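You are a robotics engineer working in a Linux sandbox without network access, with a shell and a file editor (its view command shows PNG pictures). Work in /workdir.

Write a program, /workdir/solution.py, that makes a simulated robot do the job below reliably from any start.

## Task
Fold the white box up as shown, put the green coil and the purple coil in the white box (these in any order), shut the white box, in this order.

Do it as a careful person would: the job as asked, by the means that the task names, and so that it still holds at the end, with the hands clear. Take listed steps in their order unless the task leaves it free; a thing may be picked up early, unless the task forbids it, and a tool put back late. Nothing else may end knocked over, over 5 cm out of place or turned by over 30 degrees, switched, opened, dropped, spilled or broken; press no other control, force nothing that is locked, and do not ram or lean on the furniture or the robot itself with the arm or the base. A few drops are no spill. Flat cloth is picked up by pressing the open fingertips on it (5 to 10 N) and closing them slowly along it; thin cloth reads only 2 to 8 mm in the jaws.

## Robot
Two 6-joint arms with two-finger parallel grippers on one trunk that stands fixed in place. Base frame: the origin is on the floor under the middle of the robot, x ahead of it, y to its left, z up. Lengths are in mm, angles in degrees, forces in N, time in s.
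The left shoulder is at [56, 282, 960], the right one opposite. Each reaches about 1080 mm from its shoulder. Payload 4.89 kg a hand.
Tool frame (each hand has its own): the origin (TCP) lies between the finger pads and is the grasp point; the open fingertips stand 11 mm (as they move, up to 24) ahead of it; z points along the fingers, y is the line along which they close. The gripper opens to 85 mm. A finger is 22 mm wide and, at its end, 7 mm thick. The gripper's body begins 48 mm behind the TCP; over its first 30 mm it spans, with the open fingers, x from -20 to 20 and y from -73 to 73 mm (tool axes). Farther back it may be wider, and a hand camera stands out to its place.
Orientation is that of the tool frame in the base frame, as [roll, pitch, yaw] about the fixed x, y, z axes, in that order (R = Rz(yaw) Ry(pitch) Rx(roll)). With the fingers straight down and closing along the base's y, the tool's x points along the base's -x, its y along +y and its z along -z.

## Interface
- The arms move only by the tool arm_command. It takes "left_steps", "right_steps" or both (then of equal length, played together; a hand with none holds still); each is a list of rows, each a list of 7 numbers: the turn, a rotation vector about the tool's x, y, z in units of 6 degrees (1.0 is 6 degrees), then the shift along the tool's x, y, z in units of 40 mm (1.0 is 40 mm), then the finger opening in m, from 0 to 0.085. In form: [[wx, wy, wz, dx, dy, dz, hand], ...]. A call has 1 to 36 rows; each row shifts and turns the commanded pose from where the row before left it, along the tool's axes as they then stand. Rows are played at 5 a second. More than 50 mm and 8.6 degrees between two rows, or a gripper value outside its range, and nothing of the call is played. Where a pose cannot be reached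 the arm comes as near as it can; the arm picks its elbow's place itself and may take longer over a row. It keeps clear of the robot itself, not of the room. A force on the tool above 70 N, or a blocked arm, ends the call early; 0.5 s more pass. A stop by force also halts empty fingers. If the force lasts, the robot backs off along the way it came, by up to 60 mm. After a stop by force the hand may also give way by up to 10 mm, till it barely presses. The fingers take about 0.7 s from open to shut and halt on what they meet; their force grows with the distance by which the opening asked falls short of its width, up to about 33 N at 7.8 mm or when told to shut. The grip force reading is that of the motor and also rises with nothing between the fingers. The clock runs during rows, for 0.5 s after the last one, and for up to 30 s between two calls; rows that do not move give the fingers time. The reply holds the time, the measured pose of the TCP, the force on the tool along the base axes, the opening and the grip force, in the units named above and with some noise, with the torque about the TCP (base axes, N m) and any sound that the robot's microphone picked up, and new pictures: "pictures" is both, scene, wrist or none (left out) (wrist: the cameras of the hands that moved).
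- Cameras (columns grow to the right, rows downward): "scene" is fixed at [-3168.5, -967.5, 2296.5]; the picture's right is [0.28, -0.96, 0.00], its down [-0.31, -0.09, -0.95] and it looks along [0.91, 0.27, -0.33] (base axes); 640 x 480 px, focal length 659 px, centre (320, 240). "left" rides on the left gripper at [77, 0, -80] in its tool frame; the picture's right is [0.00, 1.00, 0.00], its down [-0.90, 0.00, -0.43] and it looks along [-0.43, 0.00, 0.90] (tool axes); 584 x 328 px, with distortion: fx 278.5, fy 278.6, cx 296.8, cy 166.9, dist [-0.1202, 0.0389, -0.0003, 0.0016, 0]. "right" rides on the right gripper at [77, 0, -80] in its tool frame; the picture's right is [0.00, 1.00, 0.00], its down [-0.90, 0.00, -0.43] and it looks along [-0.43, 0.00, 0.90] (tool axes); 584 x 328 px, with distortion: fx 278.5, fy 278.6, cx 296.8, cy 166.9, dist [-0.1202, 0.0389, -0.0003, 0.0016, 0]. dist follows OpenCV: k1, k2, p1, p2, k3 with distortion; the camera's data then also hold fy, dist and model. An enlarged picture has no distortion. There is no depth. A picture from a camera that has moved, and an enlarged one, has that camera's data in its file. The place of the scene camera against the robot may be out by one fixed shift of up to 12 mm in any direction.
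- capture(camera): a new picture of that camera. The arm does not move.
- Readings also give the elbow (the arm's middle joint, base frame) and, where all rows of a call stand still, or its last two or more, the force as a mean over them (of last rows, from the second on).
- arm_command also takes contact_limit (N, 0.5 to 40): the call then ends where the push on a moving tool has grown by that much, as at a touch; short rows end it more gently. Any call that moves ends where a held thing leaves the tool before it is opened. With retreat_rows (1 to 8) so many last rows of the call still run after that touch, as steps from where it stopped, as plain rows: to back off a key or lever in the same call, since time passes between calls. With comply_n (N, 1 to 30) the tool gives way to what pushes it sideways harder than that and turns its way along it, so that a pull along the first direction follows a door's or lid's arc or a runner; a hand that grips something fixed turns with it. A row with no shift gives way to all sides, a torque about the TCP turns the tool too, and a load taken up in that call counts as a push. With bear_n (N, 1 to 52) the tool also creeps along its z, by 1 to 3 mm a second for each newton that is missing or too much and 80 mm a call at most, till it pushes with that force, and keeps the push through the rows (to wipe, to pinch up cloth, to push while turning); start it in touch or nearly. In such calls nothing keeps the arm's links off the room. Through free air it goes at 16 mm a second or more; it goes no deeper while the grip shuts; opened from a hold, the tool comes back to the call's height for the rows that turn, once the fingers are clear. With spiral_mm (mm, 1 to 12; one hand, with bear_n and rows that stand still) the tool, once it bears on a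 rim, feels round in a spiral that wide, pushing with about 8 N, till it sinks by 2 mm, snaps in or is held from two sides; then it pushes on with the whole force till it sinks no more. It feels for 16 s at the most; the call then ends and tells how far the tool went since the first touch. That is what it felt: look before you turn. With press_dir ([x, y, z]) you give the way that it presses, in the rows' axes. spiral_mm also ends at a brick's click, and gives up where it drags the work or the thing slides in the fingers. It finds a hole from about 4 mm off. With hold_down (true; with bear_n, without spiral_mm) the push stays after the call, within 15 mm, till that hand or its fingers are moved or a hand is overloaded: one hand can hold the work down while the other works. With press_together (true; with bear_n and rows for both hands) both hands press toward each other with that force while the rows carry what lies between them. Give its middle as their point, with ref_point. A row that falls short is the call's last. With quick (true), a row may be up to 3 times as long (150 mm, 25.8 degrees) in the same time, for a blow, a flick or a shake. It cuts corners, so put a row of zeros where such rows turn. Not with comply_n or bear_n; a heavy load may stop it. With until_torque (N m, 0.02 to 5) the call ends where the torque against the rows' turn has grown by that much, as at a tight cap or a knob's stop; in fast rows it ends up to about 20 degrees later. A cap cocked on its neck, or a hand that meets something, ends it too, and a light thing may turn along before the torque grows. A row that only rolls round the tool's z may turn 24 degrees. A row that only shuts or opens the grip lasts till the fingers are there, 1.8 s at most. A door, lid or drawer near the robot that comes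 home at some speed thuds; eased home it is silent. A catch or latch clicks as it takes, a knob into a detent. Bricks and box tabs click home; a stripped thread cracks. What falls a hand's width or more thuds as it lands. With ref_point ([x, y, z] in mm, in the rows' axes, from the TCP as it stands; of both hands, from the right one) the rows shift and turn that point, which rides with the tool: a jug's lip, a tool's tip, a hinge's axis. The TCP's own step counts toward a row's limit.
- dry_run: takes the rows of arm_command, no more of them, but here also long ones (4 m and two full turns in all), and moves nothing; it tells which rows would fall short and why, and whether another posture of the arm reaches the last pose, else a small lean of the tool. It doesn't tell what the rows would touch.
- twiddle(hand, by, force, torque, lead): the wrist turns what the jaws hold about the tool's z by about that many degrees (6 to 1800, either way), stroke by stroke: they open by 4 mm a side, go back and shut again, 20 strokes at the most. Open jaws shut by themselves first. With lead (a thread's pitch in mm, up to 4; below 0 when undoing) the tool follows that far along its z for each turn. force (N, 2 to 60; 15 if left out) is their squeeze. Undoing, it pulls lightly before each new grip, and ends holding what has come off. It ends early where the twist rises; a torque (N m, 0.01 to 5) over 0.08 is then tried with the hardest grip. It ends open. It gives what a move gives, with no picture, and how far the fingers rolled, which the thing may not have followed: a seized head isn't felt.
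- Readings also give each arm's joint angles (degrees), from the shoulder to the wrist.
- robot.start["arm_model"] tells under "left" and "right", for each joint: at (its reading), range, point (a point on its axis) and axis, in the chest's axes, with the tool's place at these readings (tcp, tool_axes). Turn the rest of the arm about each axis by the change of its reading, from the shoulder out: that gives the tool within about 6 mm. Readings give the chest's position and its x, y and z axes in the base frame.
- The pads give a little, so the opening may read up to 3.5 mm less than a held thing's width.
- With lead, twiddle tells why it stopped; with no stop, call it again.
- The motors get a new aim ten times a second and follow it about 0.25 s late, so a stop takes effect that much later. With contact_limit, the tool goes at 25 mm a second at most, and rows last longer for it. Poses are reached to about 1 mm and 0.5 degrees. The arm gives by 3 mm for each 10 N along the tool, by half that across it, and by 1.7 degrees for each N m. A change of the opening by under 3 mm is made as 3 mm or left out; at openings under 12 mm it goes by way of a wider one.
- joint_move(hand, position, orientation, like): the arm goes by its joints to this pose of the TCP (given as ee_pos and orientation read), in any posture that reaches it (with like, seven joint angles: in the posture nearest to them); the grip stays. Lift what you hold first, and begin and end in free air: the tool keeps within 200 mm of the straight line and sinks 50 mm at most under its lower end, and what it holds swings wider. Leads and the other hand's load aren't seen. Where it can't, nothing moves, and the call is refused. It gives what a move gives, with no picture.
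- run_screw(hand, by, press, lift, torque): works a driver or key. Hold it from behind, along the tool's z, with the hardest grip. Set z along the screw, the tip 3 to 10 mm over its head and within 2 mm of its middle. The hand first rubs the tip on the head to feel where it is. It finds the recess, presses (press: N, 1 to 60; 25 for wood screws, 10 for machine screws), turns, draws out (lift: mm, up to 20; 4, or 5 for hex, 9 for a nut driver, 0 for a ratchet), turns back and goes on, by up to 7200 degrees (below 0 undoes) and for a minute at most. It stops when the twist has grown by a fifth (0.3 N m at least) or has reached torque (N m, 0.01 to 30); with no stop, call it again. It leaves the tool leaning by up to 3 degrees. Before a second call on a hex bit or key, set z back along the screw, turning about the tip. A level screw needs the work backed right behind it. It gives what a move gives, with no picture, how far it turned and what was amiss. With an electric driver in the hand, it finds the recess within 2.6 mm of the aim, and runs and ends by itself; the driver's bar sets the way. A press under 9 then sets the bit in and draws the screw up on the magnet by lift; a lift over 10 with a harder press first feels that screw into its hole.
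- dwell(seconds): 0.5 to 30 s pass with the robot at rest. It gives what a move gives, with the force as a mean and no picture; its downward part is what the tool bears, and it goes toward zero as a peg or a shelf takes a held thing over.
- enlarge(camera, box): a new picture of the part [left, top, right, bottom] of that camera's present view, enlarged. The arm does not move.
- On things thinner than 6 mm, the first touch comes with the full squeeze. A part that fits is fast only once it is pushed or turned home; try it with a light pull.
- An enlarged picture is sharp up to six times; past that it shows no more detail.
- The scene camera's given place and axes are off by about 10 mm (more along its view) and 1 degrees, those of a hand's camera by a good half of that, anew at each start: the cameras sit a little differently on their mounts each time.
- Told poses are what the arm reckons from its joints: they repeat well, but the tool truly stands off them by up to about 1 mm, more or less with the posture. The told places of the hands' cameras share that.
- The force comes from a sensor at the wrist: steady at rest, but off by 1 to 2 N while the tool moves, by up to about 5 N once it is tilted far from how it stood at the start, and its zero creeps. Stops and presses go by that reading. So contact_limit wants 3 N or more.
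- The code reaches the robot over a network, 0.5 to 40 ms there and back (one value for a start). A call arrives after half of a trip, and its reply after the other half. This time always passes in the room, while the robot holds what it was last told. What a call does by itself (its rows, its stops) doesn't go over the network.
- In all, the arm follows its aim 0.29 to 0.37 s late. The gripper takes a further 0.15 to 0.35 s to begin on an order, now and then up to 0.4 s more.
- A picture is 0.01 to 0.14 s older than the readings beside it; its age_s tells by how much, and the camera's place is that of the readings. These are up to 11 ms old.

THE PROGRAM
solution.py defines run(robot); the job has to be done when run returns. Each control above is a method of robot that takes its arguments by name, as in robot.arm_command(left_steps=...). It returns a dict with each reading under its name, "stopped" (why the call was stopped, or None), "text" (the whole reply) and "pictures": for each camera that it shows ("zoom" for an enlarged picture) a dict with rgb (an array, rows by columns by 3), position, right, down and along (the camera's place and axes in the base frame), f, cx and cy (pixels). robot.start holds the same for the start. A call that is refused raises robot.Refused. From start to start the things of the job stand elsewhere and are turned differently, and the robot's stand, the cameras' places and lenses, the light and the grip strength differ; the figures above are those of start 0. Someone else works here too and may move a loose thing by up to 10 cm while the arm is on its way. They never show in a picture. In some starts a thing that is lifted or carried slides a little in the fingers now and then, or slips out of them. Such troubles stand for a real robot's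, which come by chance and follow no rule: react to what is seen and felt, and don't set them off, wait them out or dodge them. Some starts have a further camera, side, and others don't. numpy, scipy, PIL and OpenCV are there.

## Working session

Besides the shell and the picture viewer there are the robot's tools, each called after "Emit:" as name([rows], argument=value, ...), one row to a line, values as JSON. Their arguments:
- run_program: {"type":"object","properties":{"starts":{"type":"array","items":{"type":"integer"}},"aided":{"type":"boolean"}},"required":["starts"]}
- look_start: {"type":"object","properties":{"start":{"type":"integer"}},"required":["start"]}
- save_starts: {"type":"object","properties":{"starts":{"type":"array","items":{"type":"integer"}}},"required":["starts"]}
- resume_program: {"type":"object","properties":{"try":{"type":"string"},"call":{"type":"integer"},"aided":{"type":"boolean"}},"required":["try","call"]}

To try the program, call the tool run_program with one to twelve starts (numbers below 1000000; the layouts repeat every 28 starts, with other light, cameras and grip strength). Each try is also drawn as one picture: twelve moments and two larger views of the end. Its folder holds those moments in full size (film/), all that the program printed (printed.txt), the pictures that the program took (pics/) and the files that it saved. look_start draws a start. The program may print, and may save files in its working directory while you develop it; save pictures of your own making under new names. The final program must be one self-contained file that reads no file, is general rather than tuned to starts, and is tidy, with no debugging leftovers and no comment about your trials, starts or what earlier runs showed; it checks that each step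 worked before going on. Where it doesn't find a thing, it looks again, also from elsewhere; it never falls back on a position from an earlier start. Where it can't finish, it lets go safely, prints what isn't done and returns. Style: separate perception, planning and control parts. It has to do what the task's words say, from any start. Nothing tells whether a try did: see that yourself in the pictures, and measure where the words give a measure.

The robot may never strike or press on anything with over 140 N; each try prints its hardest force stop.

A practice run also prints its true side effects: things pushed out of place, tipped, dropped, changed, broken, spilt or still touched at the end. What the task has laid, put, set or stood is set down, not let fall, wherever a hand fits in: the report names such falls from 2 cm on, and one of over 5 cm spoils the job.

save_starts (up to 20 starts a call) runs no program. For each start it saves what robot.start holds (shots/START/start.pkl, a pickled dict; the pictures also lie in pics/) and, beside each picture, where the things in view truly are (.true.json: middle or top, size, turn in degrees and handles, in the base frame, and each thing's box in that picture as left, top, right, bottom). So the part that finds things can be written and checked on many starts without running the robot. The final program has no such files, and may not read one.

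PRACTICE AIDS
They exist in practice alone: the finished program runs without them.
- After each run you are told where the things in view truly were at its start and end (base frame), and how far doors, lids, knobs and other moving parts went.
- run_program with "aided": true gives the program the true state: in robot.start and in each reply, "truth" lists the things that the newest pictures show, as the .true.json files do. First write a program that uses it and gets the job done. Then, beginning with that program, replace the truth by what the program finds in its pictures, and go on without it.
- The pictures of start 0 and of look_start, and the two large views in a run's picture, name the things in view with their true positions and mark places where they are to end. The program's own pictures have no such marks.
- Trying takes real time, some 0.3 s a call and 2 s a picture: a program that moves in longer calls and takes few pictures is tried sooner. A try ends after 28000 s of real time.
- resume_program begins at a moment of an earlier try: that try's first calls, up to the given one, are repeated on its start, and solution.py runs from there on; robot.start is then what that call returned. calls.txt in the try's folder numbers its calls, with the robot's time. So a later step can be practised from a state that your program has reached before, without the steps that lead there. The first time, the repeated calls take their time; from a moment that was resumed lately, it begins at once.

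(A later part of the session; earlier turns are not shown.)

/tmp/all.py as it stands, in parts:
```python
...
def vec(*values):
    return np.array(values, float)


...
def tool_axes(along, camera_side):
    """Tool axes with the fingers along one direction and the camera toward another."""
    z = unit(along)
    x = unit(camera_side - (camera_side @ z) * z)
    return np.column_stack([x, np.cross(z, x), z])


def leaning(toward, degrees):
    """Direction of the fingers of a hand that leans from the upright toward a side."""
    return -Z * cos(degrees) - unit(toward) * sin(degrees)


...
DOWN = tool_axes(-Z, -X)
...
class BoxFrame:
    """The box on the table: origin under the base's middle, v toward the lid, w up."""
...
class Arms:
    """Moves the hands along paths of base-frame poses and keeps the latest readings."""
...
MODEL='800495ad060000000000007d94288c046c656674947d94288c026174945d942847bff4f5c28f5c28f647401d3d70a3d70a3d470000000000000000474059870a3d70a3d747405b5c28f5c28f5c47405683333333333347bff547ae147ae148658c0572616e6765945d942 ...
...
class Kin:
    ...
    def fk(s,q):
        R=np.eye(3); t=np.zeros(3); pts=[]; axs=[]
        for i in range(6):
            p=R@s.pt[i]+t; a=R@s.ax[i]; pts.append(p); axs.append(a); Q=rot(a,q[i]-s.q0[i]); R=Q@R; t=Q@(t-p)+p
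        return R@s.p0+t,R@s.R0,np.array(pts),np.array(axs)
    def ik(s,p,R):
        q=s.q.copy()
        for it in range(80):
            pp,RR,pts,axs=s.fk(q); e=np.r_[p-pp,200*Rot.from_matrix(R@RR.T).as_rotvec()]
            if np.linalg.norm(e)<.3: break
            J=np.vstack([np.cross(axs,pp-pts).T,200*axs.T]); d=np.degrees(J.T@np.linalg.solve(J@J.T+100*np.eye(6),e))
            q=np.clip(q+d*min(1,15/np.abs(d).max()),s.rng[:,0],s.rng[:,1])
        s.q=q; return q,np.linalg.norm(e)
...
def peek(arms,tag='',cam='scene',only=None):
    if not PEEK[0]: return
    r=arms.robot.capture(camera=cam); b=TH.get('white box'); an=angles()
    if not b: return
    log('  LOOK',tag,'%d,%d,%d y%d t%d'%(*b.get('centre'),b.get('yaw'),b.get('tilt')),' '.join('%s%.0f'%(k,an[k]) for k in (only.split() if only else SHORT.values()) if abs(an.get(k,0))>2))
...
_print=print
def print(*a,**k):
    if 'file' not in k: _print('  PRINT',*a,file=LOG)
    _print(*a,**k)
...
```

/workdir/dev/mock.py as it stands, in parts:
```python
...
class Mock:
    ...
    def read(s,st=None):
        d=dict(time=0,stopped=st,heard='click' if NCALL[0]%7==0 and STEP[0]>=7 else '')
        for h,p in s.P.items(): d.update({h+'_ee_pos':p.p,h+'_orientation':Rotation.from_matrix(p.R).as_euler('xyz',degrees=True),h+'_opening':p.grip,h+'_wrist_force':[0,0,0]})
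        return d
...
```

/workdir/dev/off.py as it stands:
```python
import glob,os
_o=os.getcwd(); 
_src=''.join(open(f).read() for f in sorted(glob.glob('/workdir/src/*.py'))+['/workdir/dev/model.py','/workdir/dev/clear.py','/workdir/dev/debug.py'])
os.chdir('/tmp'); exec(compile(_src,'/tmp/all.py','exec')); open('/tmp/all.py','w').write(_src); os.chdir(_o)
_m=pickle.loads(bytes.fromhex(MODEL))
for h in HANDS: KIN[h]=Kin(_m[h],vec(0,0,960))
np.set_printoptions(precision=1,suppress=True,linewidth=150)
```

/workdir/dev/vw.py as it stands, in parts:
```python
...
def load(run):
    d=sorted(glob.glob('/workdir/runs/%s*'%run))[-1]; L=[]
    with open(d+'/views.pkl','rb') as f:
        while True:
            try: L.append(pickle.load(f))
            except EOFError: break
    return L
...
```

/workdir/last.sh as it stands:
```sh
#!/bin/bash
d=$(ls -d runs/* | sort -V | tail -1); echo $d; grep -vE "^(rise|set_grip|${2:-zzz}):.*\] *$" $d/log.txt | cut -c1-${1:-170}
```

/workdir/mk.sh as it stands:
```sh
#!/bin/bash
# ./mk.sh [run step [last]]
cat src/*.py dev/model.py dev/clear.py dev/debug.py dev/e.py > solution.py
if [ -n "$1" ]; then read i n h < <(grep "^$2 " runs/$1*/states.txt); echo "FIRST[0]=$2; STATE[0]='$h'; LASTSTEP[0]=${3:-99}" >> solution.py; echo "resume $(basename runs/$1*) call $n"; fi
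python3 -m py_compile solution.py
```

View /workdir/pics/a.png

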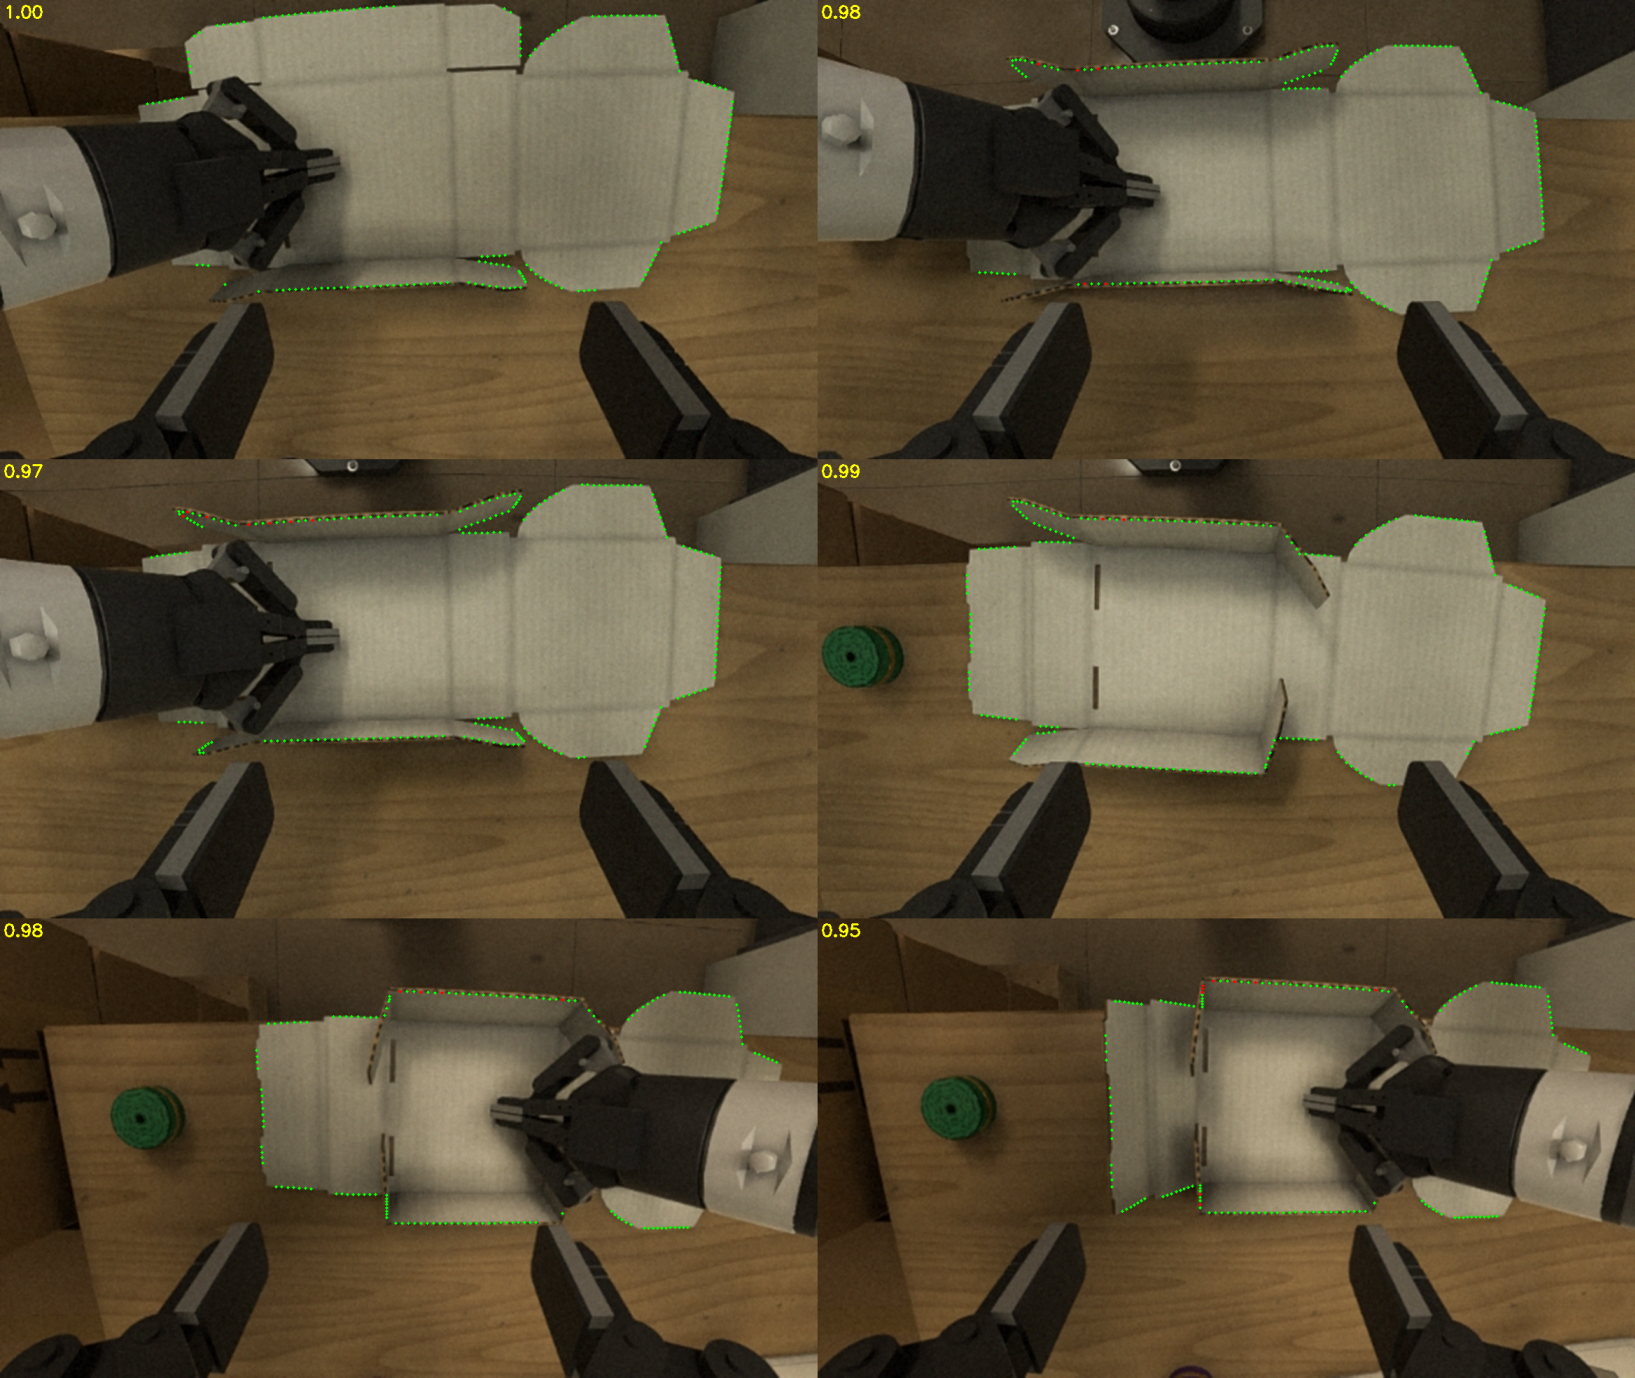

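```bash
cd /workdir && grep -hE "LOOK|SEE.*be|PRINT" runs/05[234]*/log.txt | grep -v bear_on | cut -c1-150 | sed 's/\[[0-9.,-]*\] //g' | tail -22; sed -n 460,500p runs/055_start0/log.txt | cut -c1-150
```

```text
  PRINT Trying again: the right hand was stopped: stopped in row 1 (left hand): the force on the tool passed its limit at 70 N (the readings are from 
  SEE y-3.7 err 0.3 sup0.93 ls92/91 rs91/91 lfe79/90 rfe79/90 lbe90/84 rbe73/76 fw92/89 iw90/90
  SEE y-4.4 err -0.4 sup0.92 ls93/91 rs91/91 lfe78/90 rfe79/90 lbe90/84 rbe73/76 fw92/89 iw94/90
  LOOK hold_back_ears 646,100,743 y-4 t1 ls92 rs92 lfe90 rfe90 lbe86 rbe78 fw90 wt89 iw90
  LOOK roll_front 646,100,743 y-4 t1 ls92 rs92 lfe90 rfe90 lbe86 rbe78 fw90 wt89 iw90
  PRINT Trying again: the tabs did not click home.
  SEE y-3.8 err 0.2 sup0.79 ls92/92 rs92/92 lfe80/90 rfe80/90 lbe110/84 rbe75/79 fw86/90 iw20/88
  LOOK hold_back_ears 634,103,742 y-4 t0 ls92 rs92 lfe90 rfe90 lbe86 rbe81 fw90 wt91 iw88
  LOOK roll_front 634,103,742 y-4 t1 ls92 rs92 lfe90 rfe90 lbe86 rbe81 fw90 wt91 iw88
  PRINT Trying again: the tabs did not click home.
  SEE y-3.4 err 0.6 sup0.93 ls92/92 rs92/92 lfe85/90 rfe79/90 lbe110/84 rbe76/81 fw93/90 iw21/88
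  LOOK hold_back_ears 622,105,742 y-4 t0 ls92 rs92 lfe90 rfe90 lbe86 rbe83 fw90 wt91 iw88
  LOOK roll_front 623,105,742 y-4 t1 ls92 rs92 lfe90 rfe90 lbe86 rbe83 fw90 wt91 iw88
  PRINT Stopped: the tabs did not click home. Not done: roll and lock the front wall; fold the lid's flap; fold the far wing; fold the near wing; rais
  LOOK hold_back_ears 688,101,741 y-4 t0 ls92 rs92 lfe88 rfe88 lbe84 rbe83 fw46 wt6
  LOOK roll_front 688,101,741 y-4 t0 ls92 rs92 lfe90 rfe90 lbe85 rbe84 fw90 wt68 iw105
  LOOK lock_front 688,103,742 y-4 t0 ls91 rs91 lfe90 rfe90 lbe84 rbe83 fw89 wt90 iw89
  LOOK raise_lid 689,102,742 y-4 t0 ls90 rs90 lfe90 rfe90 lbe87 fw90 wt89 iw91 llw100 rlw97 lf71
  PRINT Trying again: the jaws shut on nothing.
  LOOK bring_lid_over 649,100,742 y-4 t0 ls90 rs90 lbe90 rbe90 fw90 wt88 iw93 bw90 L51 llw101 rlw97 lf71
  LOOK tuck_flap 648,99,741 y-4 t0 ls90 rs90 lbe90 rbe89 fw89 wt86 iw93 bw88 L92 llw100 rlw97 lf87
  PRINT The box is folded, holds both coils and is shut.
== STEP 13 shut the box call 447
park:674 #448 t=1019 L p[539.0,450.2,1000.3] e[-1.0,0.2,0.1] F[-1.1,-0.1,0.0] o85.0 | oF[0.8,0.7,0.3]  
clamp_front:789 #449 t=1023 R p[593.2,31.4,860.7] e[-1.1,0.6,0.5] F[-0.3,-1.7,0.0] o30.4 | oF[-0.5,0.2,-0.2]  
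clamp_front:789 #450 t=1026 R p[593.3,31.1,789.6] e[-1.0,0.3,0.7] F[-0.8,-1.8,-0.4] o30.4 | oF[-0.6,0.0,-0.2]  
clamp_front:790 #451 t=1028 R p[593.4,31.0,789.6] e[-0.9,0.2,0.7] F[-0.6,-1.7,-0.4] o9.6 | oF[-0.6,0.1,-0.1]  
bring_lid_over:998 #452 t=1032 L p[661.3,371.2,950.5] e[-0.3,1.2,0.3] F[-1.3,0.6,0.6] o0.0 | oF[-0.7,-1.6,0.2]  
bring_lid_over:998 #453 t=1038 L p[661.3,371.5,819.3] e[-0.3,1.5,0.1] F[0.1,0.9,0.1] o0.0 | oF[-0.5,-1.8,-0.4]  
bring_lid_over:999 #454 t=1043 L p[645.5,93.2,894.2] e[0.7,1.3,0.4] F[-1.1,0.7,0.1] o0.0 | oF[-0.1,-1.4,-0.4]  
bring_lid_over:1001 #455 t=1044 L p[647.8,138.2,859.3] e[0.3,1.4,0.6] F[-1.0,0.2,0.3] o0.0 | oF[-0.2,-2.2,0.0]  
bring_lid_over:1002 #456 t=1048 L p[649.9,169.2,831.5] e[0.5,1.1,0.2] F[-0.6,0.4,0.3] o80.0 | oF[-0.0,-1.6,-0.6]  
bring_lid_over:1003 #457 t=1050 L p[649.2,162.4,816.1] e[0.2,1.7,0.1] F[-0.9,1.1,-0.0] o80.0 | oF[-0.1,-1.7,-0.8]  
  LOOK bring_lid_over 646,102,742 y-3 t0 ls89 rs91 lbe50 rbe79 fw90 wt83 iw98 L49 llw83 rlw93 lf68
unclamp_front:796 #459 t=1052 R p[593.3,31.1,789.6] e[-1.0,0.3,0.7] F[0.0,-1.6,-0.8] o30.4 | oF[-1.1,1.0,-0.1]  
unclamp_front:797 #460 t=1053 R p[539.7,34.3,834.1] e[-1.0,0.3,0.2] F[0.4,-1.2,-0.5] o30.4 | oF[-1.2,0.8,0.2]  
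tuck_flap:1009 #461 t=1055 R p[534.4,-65.9,834.7] e[-0.3,-0.1,0.8] F[-0.2,-1.3,0.0] o30.4 | oF[-0.9,1.1,0.1]  
tuck_flap:1010 #462 t=1057 R p[602.8,-43.7,797.9] e[0.0,0.0,0.0] F[8.0,2.3,-11.7] o0.0 | oF[0.6,0.9,-0.2] row 11 (right hand): the arm was blocked; th
  PRINT Trying again: the right hand was stopped: stopped in row 11 (right hand): the arm was blocked; the commanded pose is now the measured one.
withdraw:690 #463 t=1058 L p[649.0,162.5,816.0] e[0.0,0.0,0.0] F[-1.1,0.5,-0.0] o85.0 | oF[-1.3,-1.8,1.9] row 1 (right hand): the arm was blocked; the
park:673 #464 t=1060 L p[648.9,163.1,840.7] e[0.0,0.0,0.0] F[-1.4,1.5,-0.3] o85.0 | oF[-1.1,-0.5,1.8] row 3 (right hand): the arm was blocked; the com
  PRINT Trying again: the left hand was stopped: stopped in row 3 (right hand): the arm was blocked; the commanded pose is now the measured one.
withdraw:690 #465 t=1060 L p[649.1,161.9,841.9] e[0.0,0.0,0.0] F[-0.6,0.4,-0.1] o85.0 | oF[-1.2,-1.6,1.1] row 1 (right hand): the arm was blocked; the
park:673 #466 t=1063 L p[650.0,161.2,970.3] e[0.9,-0.7,0.1] F[-0.4,1.1,-0.7] o85.0 | oF[-1.4,-1.1,2.6]  
park:674 #467 t=1066 L p[539.9,450.1,1000.2] e[0.0,0.0,0.0] F[-0.7,0.2,-0.8] o85.0 | oF[-1.0,-1.1,2.0] row 11 (right hand): the arm was blocked; the c
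  PRINT Trying again: the left hand was stopped: stopped in row 11 (right hand): the arm was blocked; the commanded pose is now the measured one.
withdraw:690 #468 t=1068 L p[539.3,450.9,1000.1] e[-0.6,0.8,-0.1] F[-0.5,0.1,-0.7] o85.0 | oF[-1.7,-1.5,1.9]  
park:673 #469 t=1070 R p[603.6,-43.8,969.9] e[0.0,-0.1,-0.3] F[-0.6,-1.2,1.7] o0.0 | oF[-0.3,-0.1,-0.4]  
park:674 #470 t=1073 R p[499.4,-340.7,999.7] e[-0.6,-0.7,-0.5] F[0.7,0.7,0.2] o84.8 | oF[-0.3,-0.7,-0.4]  
look:563 #471 t=1077 L p[696.6,140.4,980.8] e[0.3,-0.5,0.5] F[-0.3,-0.6,-0.5] o85.0 | oF[0.6,0.7,0.5]  
   poor fit 0.63
  SEE [644.7,101.4,740.2] y-2.5 err [-1.3,-0.6,0.2] 0.5 sup0.83 bw13/-0 L40/49
park:674 #473 t=1081 L p[538.0,450.3,1000.5] e[-2.0,0.3,0.3] F[-0.5,0.6,-0.4] o85.0 | oF[1.7,-0.1,0.0]  
clamp_front:789 #474 t=1085 R p[593.8,30.7,859.8] e[-1.0,0.3,-0.4] F[-0.7,-1.3,0.4] o30.0 | oF[-0.7,0.1,-0.1]  
clamp_front:789 #475 t=1089 R p[594.1,30.6,789.0] e[-0.7,0.2,0.1] F[-0.7,-0.9,-0.1] o30.0 | oF[-0.6,0.2,-0.4]  
clamp_front:790 #476 t=1091 R p[594.1,30.6,789.0] e[-0.7,0.2,0.1] F[-0.5,-0.9,-0.0] o9.6 | oF[-0.6,0.2,-0.3]  
bring_lid_over:998 #477 t=1093 L p[657.0,353.6,950.2] e[1.3,-0.1,0.0] F[-0.6,0.9,-0.2] o0.0 | oF[-0.7,-1.4,-0.5]  
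bring_lid_over:998 #478 t=1098 L p[656.8,354.5,833.5] e[1.1,0.8,0.3] F[-0.5,0.0,0.3] o0.0 | oF[-1.0,-1.7,-0.5]  
bring_lid_over:999 #479 t=1104 L p[646.6,93.0,892.7] e[2.3,0.6,-1.1] F[-1.2,0.4,0.5] o0.0 | oF[-0.3,-1.7,-0.4]  
bring_lid_over:1001 #480 t=1106 L p[648.7,138.1,857.9] e[2.4,0.8,-0.8] F[-1.4,0.0,0.2] o0.0 | oF[-0.6,-2.3,0.2]  
bring_lid_over:1002 #481 t=1110 L p[649.9,170.0,831.0] e[2.2,1.4,-0.3] F[-1.4,0.3,0.1] o80.9 | oF[-0.2,-1.9,-0.4]  
bring_lid_over:1003 #482 t=1112 L p[650.1,162.6,815.5] e[2.8,1.4,-0.5] F[-1.4,0.7,0.3] o80.9 | oF[-0.4,-2.0,-0.0]  
  LOOK bring_lid_over 644,102,742 y-2 t0 ls89 rs91 lbe50 rbe79 fw90 wt81 iw99 L49 llw83 rlw93 lf70
```

```bash
cd /workdir && ls runs/055_start0/film; ls runs/055_start0/pics | grep scene | tail -5; cat dev/clear.py; grep -E "blocked" runs/055_start{11,25}/log.txt | grep -v PRINT | cut -c1-140
```

```text
00_0s.png
01_58s.png
02_91s.png
03_153s.png
04_220s.png
05_357s.png
06_498s.png
07_627s.png
08_740s.png
09_896s.png
10_1048s.png
11_1122s.png
388_scene.png
510_scene.json
510_scene.png
536_scene.json
536_scene.png
def hand_pts(g):
    P=[]; tl=finger_reach(g)
    for sy in(1,-1):
        for z in np.arange(tl-7,tl-44,-9):
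            for x in(-4,4): P.append((x,sy*(g/2+6.5),z,7.5))
        a=A(sy*(g/2+12),tl-45); c=A(sy*(53+g*.13),-62-g*.3); d=A(sy*(25+g*.42),tl-47)
        for t in np.linspace(0,1,7):
            for q in(a+(A(sy*13,-70)-a)*t,d+(c-d)*t):
                for x in(-10,10): P.append((x,q[0],q[1],10))
    for y in(-24,0,24):
        for z in(-68,-85): P.append((0,y,z,21))
    for z in np.arange(-125,-255,-15): P.append((0,0,z,40))
    for z in(-105,):
        for x,y in((0,18),(0,-18),(18,0),(-18,0)): P.append((x,y,z,21))
    P+=[(83,0,-95,20),(60,0,-110,9),(48,0,-117,9),(-42,0,-95,20),(-42,0,-110,20)]
    return np.array(P,float)
class Kin:
    def __init__(s,m,chest):
        s.m=m; s.ix=[0,1,3,4,5,6]; s.q0=np.array(m['at'])[s.ix]; s.pt=np.array(m['point'])[s.ix]+chest; s.ax=np.array(m['axis'])[s.ix]
        s.p0=np.array(m['tcp'])+chest; s.R0=np.array(m['tool_axes']).T; s.rng=np.array(m['range'])[s.ix]; s.q=s.q0.copy()
    def fk(s,q):
        R=np.eye(3); t=np.zeros(3); pts=[]; axs=[]
        for i in range(6):
            p=R@s.pt[i]+t; a=R@s.ax[i]; pts.append(p); axs.append(a); Q=rot(a,q[i]-s.q0[i]); R=Q@R; t=Q@(t-p)+p
        return R@s.p0+t,R@s.R0,np.array(pts),np.array(axs)
    def ik(s,p,R):
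        q=s.q.copy()
        for it in range(80):
            pp,RR,pts,axs=s.fk(q); e=np.r_[p-pp,200*Rot.from_matrix(R@RR.T).as_rotvec()]
            if np.linalg.norm(e)<.3: break
            J=np.vstack([np.cross(axs,pp-pts).T,200*axs.T]); d=np.degrees(J.T@np.linalg.solve(J@J.T+100*np.eye(6),e))
            q=np.clip(q+d*min(1,15/np.abs(d).max()),s.rng[:,0],s.rng[:,1])
        s.q=q; return q,np.linalg.norm(e)
    def spheres(s,p,R,g):
        q,err=s.ik(p,R); _,_,pts,axs=s.fk(q); H=hand_pts(g); S=[np.c_[p+H[:,:3]@R.T,H[:,3]]]; w=p-242*R[:,2]
        seg=lambda a,b,r: np.c_[np.linspace(a,b,max(2,int(np.linalg.norm(a-b)/20))),np.full(max(2,int(np.linalg.norm(a-b)/20)),r)]
        S+=[seg(w-15*R[:,2],w,42),seg(w,pts[4]+15*unit(pts[4]-w),42),seg(pts[4],pts[3],42),seg(pts[3],pts[2],45)]
        return np.vstack(S),err
def gap(a,b):
    D=np.linalg.norm(a[:,None,:3]-b[None,:,:3],axis=2)-a[:,None,3]-b[None,:,3]; i,k=np.unravel_index(D.argmin(),D.shape); return D.min(),i,k
runs/055_start11/log.txt:tuck_flap:1010 #441 t=1027 R p[619.8,-48.7,800.3] e[0.0,0.0,0.0] F[-1.9,-1.0,-0.3] o0.0 | oF[-2.9,-0.1,-0.1] row 10
runs/055_start11/log.txt:park:674 #444 t=1032 L p[675.2,166.4,969.2] e[0.0,0.0,0.0] F[-2.1,-0.9,0.0] o84.8 | oF[-1.0,-1.5,-0.9] row 2 (right
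runs/055_start11/log.txt:tuck_flap:1010 #475 t=1107 R p[601.2,-47.9,797.5] e[0.0,0.0,0.0] F[-1.5,-1.2,-0.9] o0.0 | oF[-2.7,-0.6,-0.1] row 11
runs/055_start11/log.txt:park:674 #478 t=1113 L p[587.0,326.3,986.4] e[0.0,0.0,0.0] F[-1.7,-0.7,0.6] o84.8 | oF[-2.3,-1.5,-1.4] row 9 (right
runs/055_start25/log.txt:tuck_flap:1010 #479 t=1135 R p[673.4,-52.1,793.0] e[0.0,0.0,0.0] F[1.1,1.1,-0.6] o0.0 | oF[0.8,1.1,3.2] row 12 (rig
runs/055_start25/log.txt:withdraw:690 #480 t=1136 L p[706.6,158.1,817.5] e[0.0,0.0,0.0] F[0.4,1.3,3.8] o85.0 | oF[1.6,1.1,-0.3] row 3 (right
runs/055_start25/log.txt:park:674 #482 t=1139 L p[703.6,164.7,969.0] e[0.0,0.0,0.0] F[1.5,0.0,1.3] o85.0 | oF[2.0,1.0,-1.6] row 2 (right han
```

```bash
cd /workdir && python3 -c "
import cv2,numpy as np
a=cv2.imread('runs/055_start0/film/11_1122s.png'); b=cv2.imread('runs/055_start0/pics/510_scene.png'); c=cv2.imread('runs/055_start11/film/'+sorted(__import__('os').listdir('runs/055_start11/film'))[-1]); print(a.shape,b.shape,c.shape)
cv2.imwrite('pics/a.png',np.hstack([a,c]))
"; cat dev/mock.py | head -60; cat shots/0/pics/000_scene.true.json | python3 -c "
import json,sys
d=json.load(sys.stdin)
for t in (d if isinstance(d,list) else d.get('things',d)): 
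    if 'fold' not in t['name']: print({k:v for k,v in t.items() if k in('name','centre','size','top','yaw')})
" | head -30
```

```text
(400, 640, 3) (480, 640, 3) (400, 640, 3)
exec(open('/workdir/dev/off.py').read())
LOG=sys.stdout
class Mock:
    class Refused(Exception): pass
    def __init__(s):
        s.P={h:Pose(vec(544,y,1000),DOWN,85) for h,y in(('left',273),('right',-134))}; s.start=s.read()
    def read(s,st=None):
        d=dict(time=0,stopped=st,heard='click' if NCALL[0]%7==0 and STEP[0]>=7 else '')
        for h,p in s.P.items(): d.update({h+'_ee_pos':p.p,h+'_orientation':Rotation.from_matrix(p.R).as_euler('xyz',degrees=True),h+'_opening':p.grip,h+'_wrist_force':[0,0,0]})
        return d
    def dwell(s,**k): return s.read()
    def capture(s,camera): return dict(pictures={camera:None})
    def arm_command(s,**k):
        st=None
        for h in HANDS:
            R_=k.get(h+'_steps')
            if R_:
                if k.get('contact_limit',99)<6: R_=R_[:max(1,len(R_)*2//5)]; st='contact'
                for r in R_:
                    p,R,g=s.P[h]; assert np.linalg.norm(r[3:6])<1.25 and np.linalg.norm(r[:3])<8.6/6
                    s.P[h]=Pose(p+R@vec(*r[3:6])*40,R@Rotation.from_rotvec(vec(*r[:3])*6,degrees=True).as_matrix(),r[6]*1000)
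                if 'bear_n' in k and len(R_)<9 and not np.any(np.array(R_)[:,:6]): s.P[h]=shifted(s.P[h],-10*Z)
        return s.read(st)
_log=log
def log(*a):
    if '!!' in str(a[0]) or '==' in str(a[0]): _print(*a)
Eyes.take=lambda s,h:None
Scene.watch=lambda s,hand,v=40,tilt=18:s.eyes.look(hand,s.box.at(0,v),tilt=tilt,distance=340)
Scene.note_coil=lambda s,v,c:True
def fit_box(v,b,f,**k): return Sighting(b,f,1,{})
Skills.holds_coil=lambda s,h:True
is_bare_table=lambda *a:True
Skills.clamp_front=lambda s:s.come_down('right',s.clamp_pose(30))
_cc=Skills.carry_coil
def cc(s,*a):
    try: _cc(s,*a)
    except Failure: s.lift_clear(a[0],130)
Skills.carry_coil=cc
for edge,coils in((576,[(670,-72),(995,103)]),(690,[(747,49),(1050,-70)])):
    _print('#########',edge); j=Job(Mock()); j.scene.edge=(edge,0); j.skills.box=BoxFrame(860,315,740,5) if edge>600 else BoxFrame(746,245,740,-179); j.scene.coils={c:vec(*p,740) for c,p in zip(COIL_HUES,coils)}
    j.scene.study()
    for n,st in j.steps()[1:]:
        _print('==',n); STEP[0]=7*('lock' in n); st()
    _print(NCALL)
{'name': 'white box', 'centre': [750.0, 218.0, 741.0], 'size': [153.0, 153.0, 3.0], 'yaw': 6.0}
{'name': 'coil', 'centre': [665.0, -67.0, 752.0], 'size': [55.0, 55.0, 25.0], 'yaw': 129.0}
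{'name': 'white box inside', 'top': [750.0, 220.0, 743.0], 'size': [126.0, 116.0], 'yaw': 6.0}
{'name': 'coil', 'centre': [980.0, 9.0, 752.0], 'size': [55.0, 55.0, 25.0], 'yaw': -8.0}
{'name': 'white box left back ear', 'centre': [638.0, 309.0, 741.0]}
{'name': 'white box left side', 'centre': [648.0, 208.0, 741.0]}
{'name': 'white box left lid wing', 'centre': [639.0, 410.0, 741.0]}
{'name': 'white box back wall', 'centre': [740.0, 320.0, 741.0]}
{'name': 'white box left front ear', 'centre': [658.0, 106.0, 741.0]}
{'name': 'white box lid', 'centre': [730.0, 416.0, 741.0]}
{'name': 'white box front wall', 'centre': [760.0, 116.0, 741.0]}
{'name': 'white box inner wall', 'centre': [766.0, 59.0, 741.0]}
{'name': 'white box wall top', 'centre': [763.0, 88.0, 741.0]}
{'name': 'white box lid flap', 'centre': [721.0, 508.0, 741.0]}
{'name': 'white box right back ear', 'centre': [841.0, 329.0, 741.0]}
{'name': 'white box right side', 'centre': [852.0, 228.0, 741.0]}
```

View /workdir/pics/a.png

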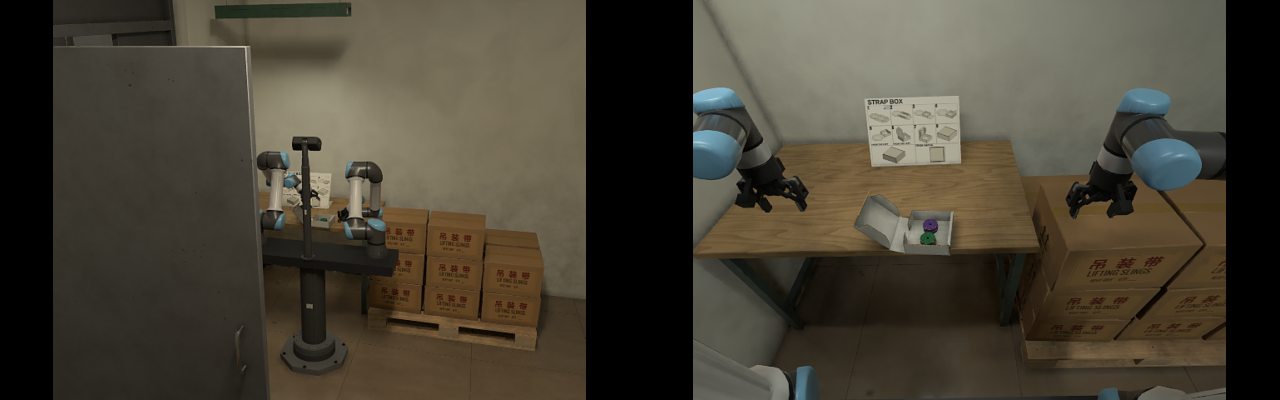

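```bash
cd /workdir && cat dev/off.py && cat > dev/t5.py <<'E'
exec(open('/workdir/dev/off.py').read())
m=pickle.loads(bytes.fromhex(MODEL)); K=Kin(m['right'],vec(0,0,960))
for name,p,yaw in(('s0',(602.8,-43.7,797.9),-3),('s11',(619.8,-48.7,800.3),-5),('s25',(673.4,-52.1,793),-2)):
  box=BoxFrame(646,100,740,yaw)
  for lean in(55,45):
   for side in(-box.U,):
    R=tool_axes(leaning(-box.V,lean),side); K.q=K.q0.copy()
    for t in np.linspace(0,1,10): q,e=K.ik(vec(*p),Rotation.from_rotvec(t*Rotation.from_matrix(R@DOWN.T).as_rotvec()).as_matrix()@DOWN)
    _print(name,lean,q.round(),K.fk(q)[2][2:].round().tolist())
E
python3 dev/t5.py
```

```text
import glob,os
_o=os.getcwd(); 
_src=''.join(open(f).read() for f in sorted(glob.glob('/workdir/src/*.py'))+['/workdir/dev/model.py','/workdir/dev/clear.py','/workdir/dev/debug.py'])
os.chdir('/tmp'); exec(compile(_src,'/tmp/all.py','exec')); open('/tmp/all.py','w').write(_src); os.chdir(_o)
_m=pickle.loads(bytes.fromhex(MODEL))
for h in HANDS: KIN[h]=Kin(_m[h],vec(0,0,960))
np.set_printoptions(precision=1,suppress=True,linewidth=150)
s0 55 [  5.  42. 113. 166.  36.  13.] [[344.0, -390.0, 1275.0], [505.0, -376.0, 918.0], [494.0, -250.0, 918.0], [597.0, -160.0, 879.0]]
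s0 45 [  7.  39. 112. 161.  46.  15.] [[322.0, -379.0, 1292.0], [513.0, -353.0, 951.0], [496.0, -227.0, 951.0], [598.0, -144.0, 898.0]]
s11 55 [  4.  43. 112. 168.  36.  16.] [[348.0, -392.0, 1272.0], [514.0, -380.0, 917.0], [505.0, -253.0, 917.0], [610.0, -165.0, 882.0]]
s11 45 [  7.  39. 110. 161.  46.  17.] [[326.0, -381.0, 1289.0], [523.0, -357.0, 951.0], [508.0, -231.0, 951.0], [611.0, -149.0, 901.0]]
s25 55 [  3.  47. 101. 156.  35.   9.] [[368.0, -395.0, 1251.0], [575.0, -383.0, 919.0], [567.0, -256.0, 919.0], [669.0, -168.0, 874.0]]
s25 45 [  6.  44. 100. 152.  46.  11.] [[352.0, -383.0, 1267.0], [582.0, -360.0, 951.0], [569.0, -233.0, 951.0], [670.0, -152.0, 893.0]]
```

```bash
cd /workdir
cat > dev/e.py <<'E'
_go=Arms.go
def slow(s,hand,*path,**k):
    if sys._getframe(1).f_code.co_name=='lift_edge' and len(path)>8:
        for p in path[:7]: _go(s,hand,p,settle=1); peek(s,'',only='rlw L bw')
        raise SystemExit
    return _go(s,hand,*path,**k)
Arms.go=slow
E
./mk.sh 055_start9 9
```

```text
resume 055_start9 call 325
```

Emit:
resume_program(try="055_start9", call=325, aided=true)

```text
start 9: the program ran to its end; ended at 738 s after 19 calls; force stops 0; side effects: strap box lid is still touched; strap box right dust is still touched; picture: runs/056_start9/film.png
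truly, at the start (base frame, mm): white box middle [882.0, 268.0, 741.0], turned -2.0 degrees; coil middle [853.0, -15.0, 752.0], turned -104.0 degrees; white box inside top [882.0, 270.0, 743.0], turned -2.0 degrees; coil middle [747.0, 49.0, 752.0], turned -109.0 degrees; white box left back ear middle [784.0, 374.0, 741.0], turned to 0.0 degrees (shut 90.0, open 0.0); white box left side middle [780.0, 272.0, 741.0], turned to -0.0 degrees (shut 90.0, open 0.0); white box left lid wing middle [798.0, 474.0, 741.0], turned to 0.0 degrees (shut 90.0, open 0.0); white box left front ear middle [776.0, 170.0, 741.0], turned to -0.0 degrees (shut 90.0, open 0.0); white box back wall middle [886.0, 370.0, 741.0], turned to -0.0 degrees (shut 90.0, open 0.0); white box lid middle [890.0, 467.0, 741.0], turned to 0.0 degrees (shut 90.0, open 0.0); white box front wall middle [878.0, 166.0, 741.0], turned to -0.0 degrees (shut 90.0, open 0.0)
truly, at the end (base frame, mm): white box middle [751.0, 107.0, 742.0], turned -4.0 degrees; white box inside top [751.0, 109.0, 743.0], turned -4.0 degrees; white box back wall middle [759.0, 209.0, 741.0], turned to -0.1 degrees (shut 90.0, open 0.0); white box right lid wing middle [856.0, 302.0, 750.0], turned to 25.1 degrees (shut 90.0, open 0.0); white box lid middle [766.0, 306.0, 741.0], turned to 0.1 degrees (shut 90.0, open 0.0); white box left back ear middle [709.0, 189.0, 767.0], turned to 78.9 degrees (shut 90.0, open 0.0); white box right back ear middle [804.0, 179.0, 767.0], turned to 84.0 degrees (shut 90.0, open 0.0); white box left lid wing middle [675.0, 316.0, 741.0], turned to 0.1 degrees (shut 90.0, open 0.0); white box lid flap middle [772.0, 384.0, 761.0], turned to 70.6 degrees (shut 90.0, open 0.0); white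 box right side middle [827.0, 101.0, 767.0], turned to 90.7 degrees (shut 90.0, open 0.0); white box left side middle [675.0, 113.0, 767.0], turned to 90.7 degrees (shut 90.0, open 0.0); white box inner wall middle [745.0, 37.0, 767.0], turned to 88.8 degrees (shut 90.0, open 0.0); white box wall top middle [745.0, 34.0, 793.0], turned to 90.4 degrees (shut 90.0, open 0.0); white box front wall middle [745.0, 30.0, 767.0], turned to 89.4 degrees (shut 90.0, open 0.0); white box right front ear middle [792.0, 30.0, 767.0], turned to 89.6 degrees (shut 90.0, open 0.0); white box left front ear middle [698.0, 37.0, 767.0], turned to 89.6 degrees (shut 90.0, open 0.0)
truly, parts that move: white box left back ear turns from 90 (shut) to 0 (open) degrees: 0 at the start, -27.9 to 160.5 on the way, 78.9 at the end; white box left side turns from 90 (shut) to 0 (open) degrees: -0 at the start, -0.1 to 146.7 on the way, 90.7 at the end; white box left lid wing turns from 90 (shut) to 0 (open) degrees: 0 at the start, 0 to 0.1 on the way, 0.1 at the end; white box left front ear turns from 90 (shut) to 0 (open) degrees: -0 at the start, -27.9 to 157.6 on the way, 89.6 at the end; white box back wall turns from 90 (shut) to 0 (open) degrees: -0 at the start, -0.1 to 0.9 on the way, -0.1 at the end; white box lid turns from 90 (shut) to 0 (open) degrees: 0 at the start, 0 to 0.1 on the way, 0.1 at the end; white box front wall turns from 90 (shut) to 0 (open) degrees: -0 at the start, -0.1 to 92.4 on the way, 89.4 at the end; white box right side turns from 90 (shut) to 0 (open) degrees: -0 at the start, -0 to 146.6 on the way, 90.7 at the end
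```

```bash
cd /workdir && ./last.sh 130
```

```text
runs/056_start9
== STEP 9 fold the far wing call 325
slow:1586 #326 t=720 L p[902.8,317.3,859.3] e[0.7,0.4,-0.4] F[-1.3,-0.7,-0.3] o0.0 | oF[-8.3,-5.8,36.0]  
slow:1586 #327 t=725 L p[902.4,317.0,770.6] e[0.3,0.1,0.4] F[-1.5,-0.8,-0.1] o0.0 | oF[-7.8,-5.3,35.6]  
lift_edge:740 #328 t=727 L p[902.9,316.6,763.7] e[0.0,0.0,0.0] F[-1.6,-0.3,0.8] o0.0 | oF[-7.4,-5.3,35.7] row 8 (left hand): F cha
lift_edge:744 #329 t=728 L p[894.9,317.9,764.1] e[0.0,0.0,0.0] F[-0.3,-0.5,-0.1] o0.0 | oF[-7.4,-5.2,35.6] row 7 (left hand): F ch
slow:1586 #330 t=730 L p[894.1,318.3,763.8] e[4.1,-0.0,2.4] F[12.2,-1.6,1.5] o0.0 | oF[-7.9,-5.2,35.7]  
slow:1584 #331 t=731 L p[893.4,319.3,765.3] e[4.5,0.9,1.2] F[12.8,0.4,-1.6] o0.0 | oF[-7.8,-4.4,36.2]  
  LOOK  750,107,742 y-5 t0 rlw3
slow:1584 #333 t=732 L p[893.2,319.5,767.6] e[4.5,1.1,0.9] F[12.2,0.4,-2.0] o0.0 | oF[-8.3,-4.8,35.6]  
  LOOK  750,107,742 y-5 t0 rlw5
slow:1584 #335 t=733 L p[892.5,319.6,770.2] e[4.3,1.1,0.9] F[13.4,1.9,-1.9] o0.0 | oF[-7.9,-4.7,36.0]  
  LOOK  751,107,742 y-5 t0 rlw9
slow:1584 #337 t=734 L p[892.1,319.8,772.5] e[4.5,1.3,0.6] F[15.3,3.0,-1.7] o0.0 | oF[-8.5,-4.4,35.9]  
  LOOK  751,107,742 y-5 t0 rlw12
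slow:1584 #339 t=736 L p[891.7,319.8,774.8] e[4.9,1.2,0.4] F[15.3,2.9,-1.8] o0.0 | oF[-8.5,-4.6,35.9]  
  LOOK  751,107,742 y-5 t0 rlw15
slow:1584 #341 t=737 L p[890.7,320.0,778.1] e[4.9,1.3,1.2] F[15.1,2.7,-0.6] o0.0 | oF[-8.5,-4.2,35.6]  
  LOOK  751,107,742 y-4 t0 rlw20
slow:1584 #343 t=738 L p[889.1,320.0,781.6] e[4.5,1.2,2.4] F[14.9,2.5,1.0] o0.0 | oF[-8.2,-4.7,35.7]  
  LOOK  751,107,742 y-4 t0 rlw25
```

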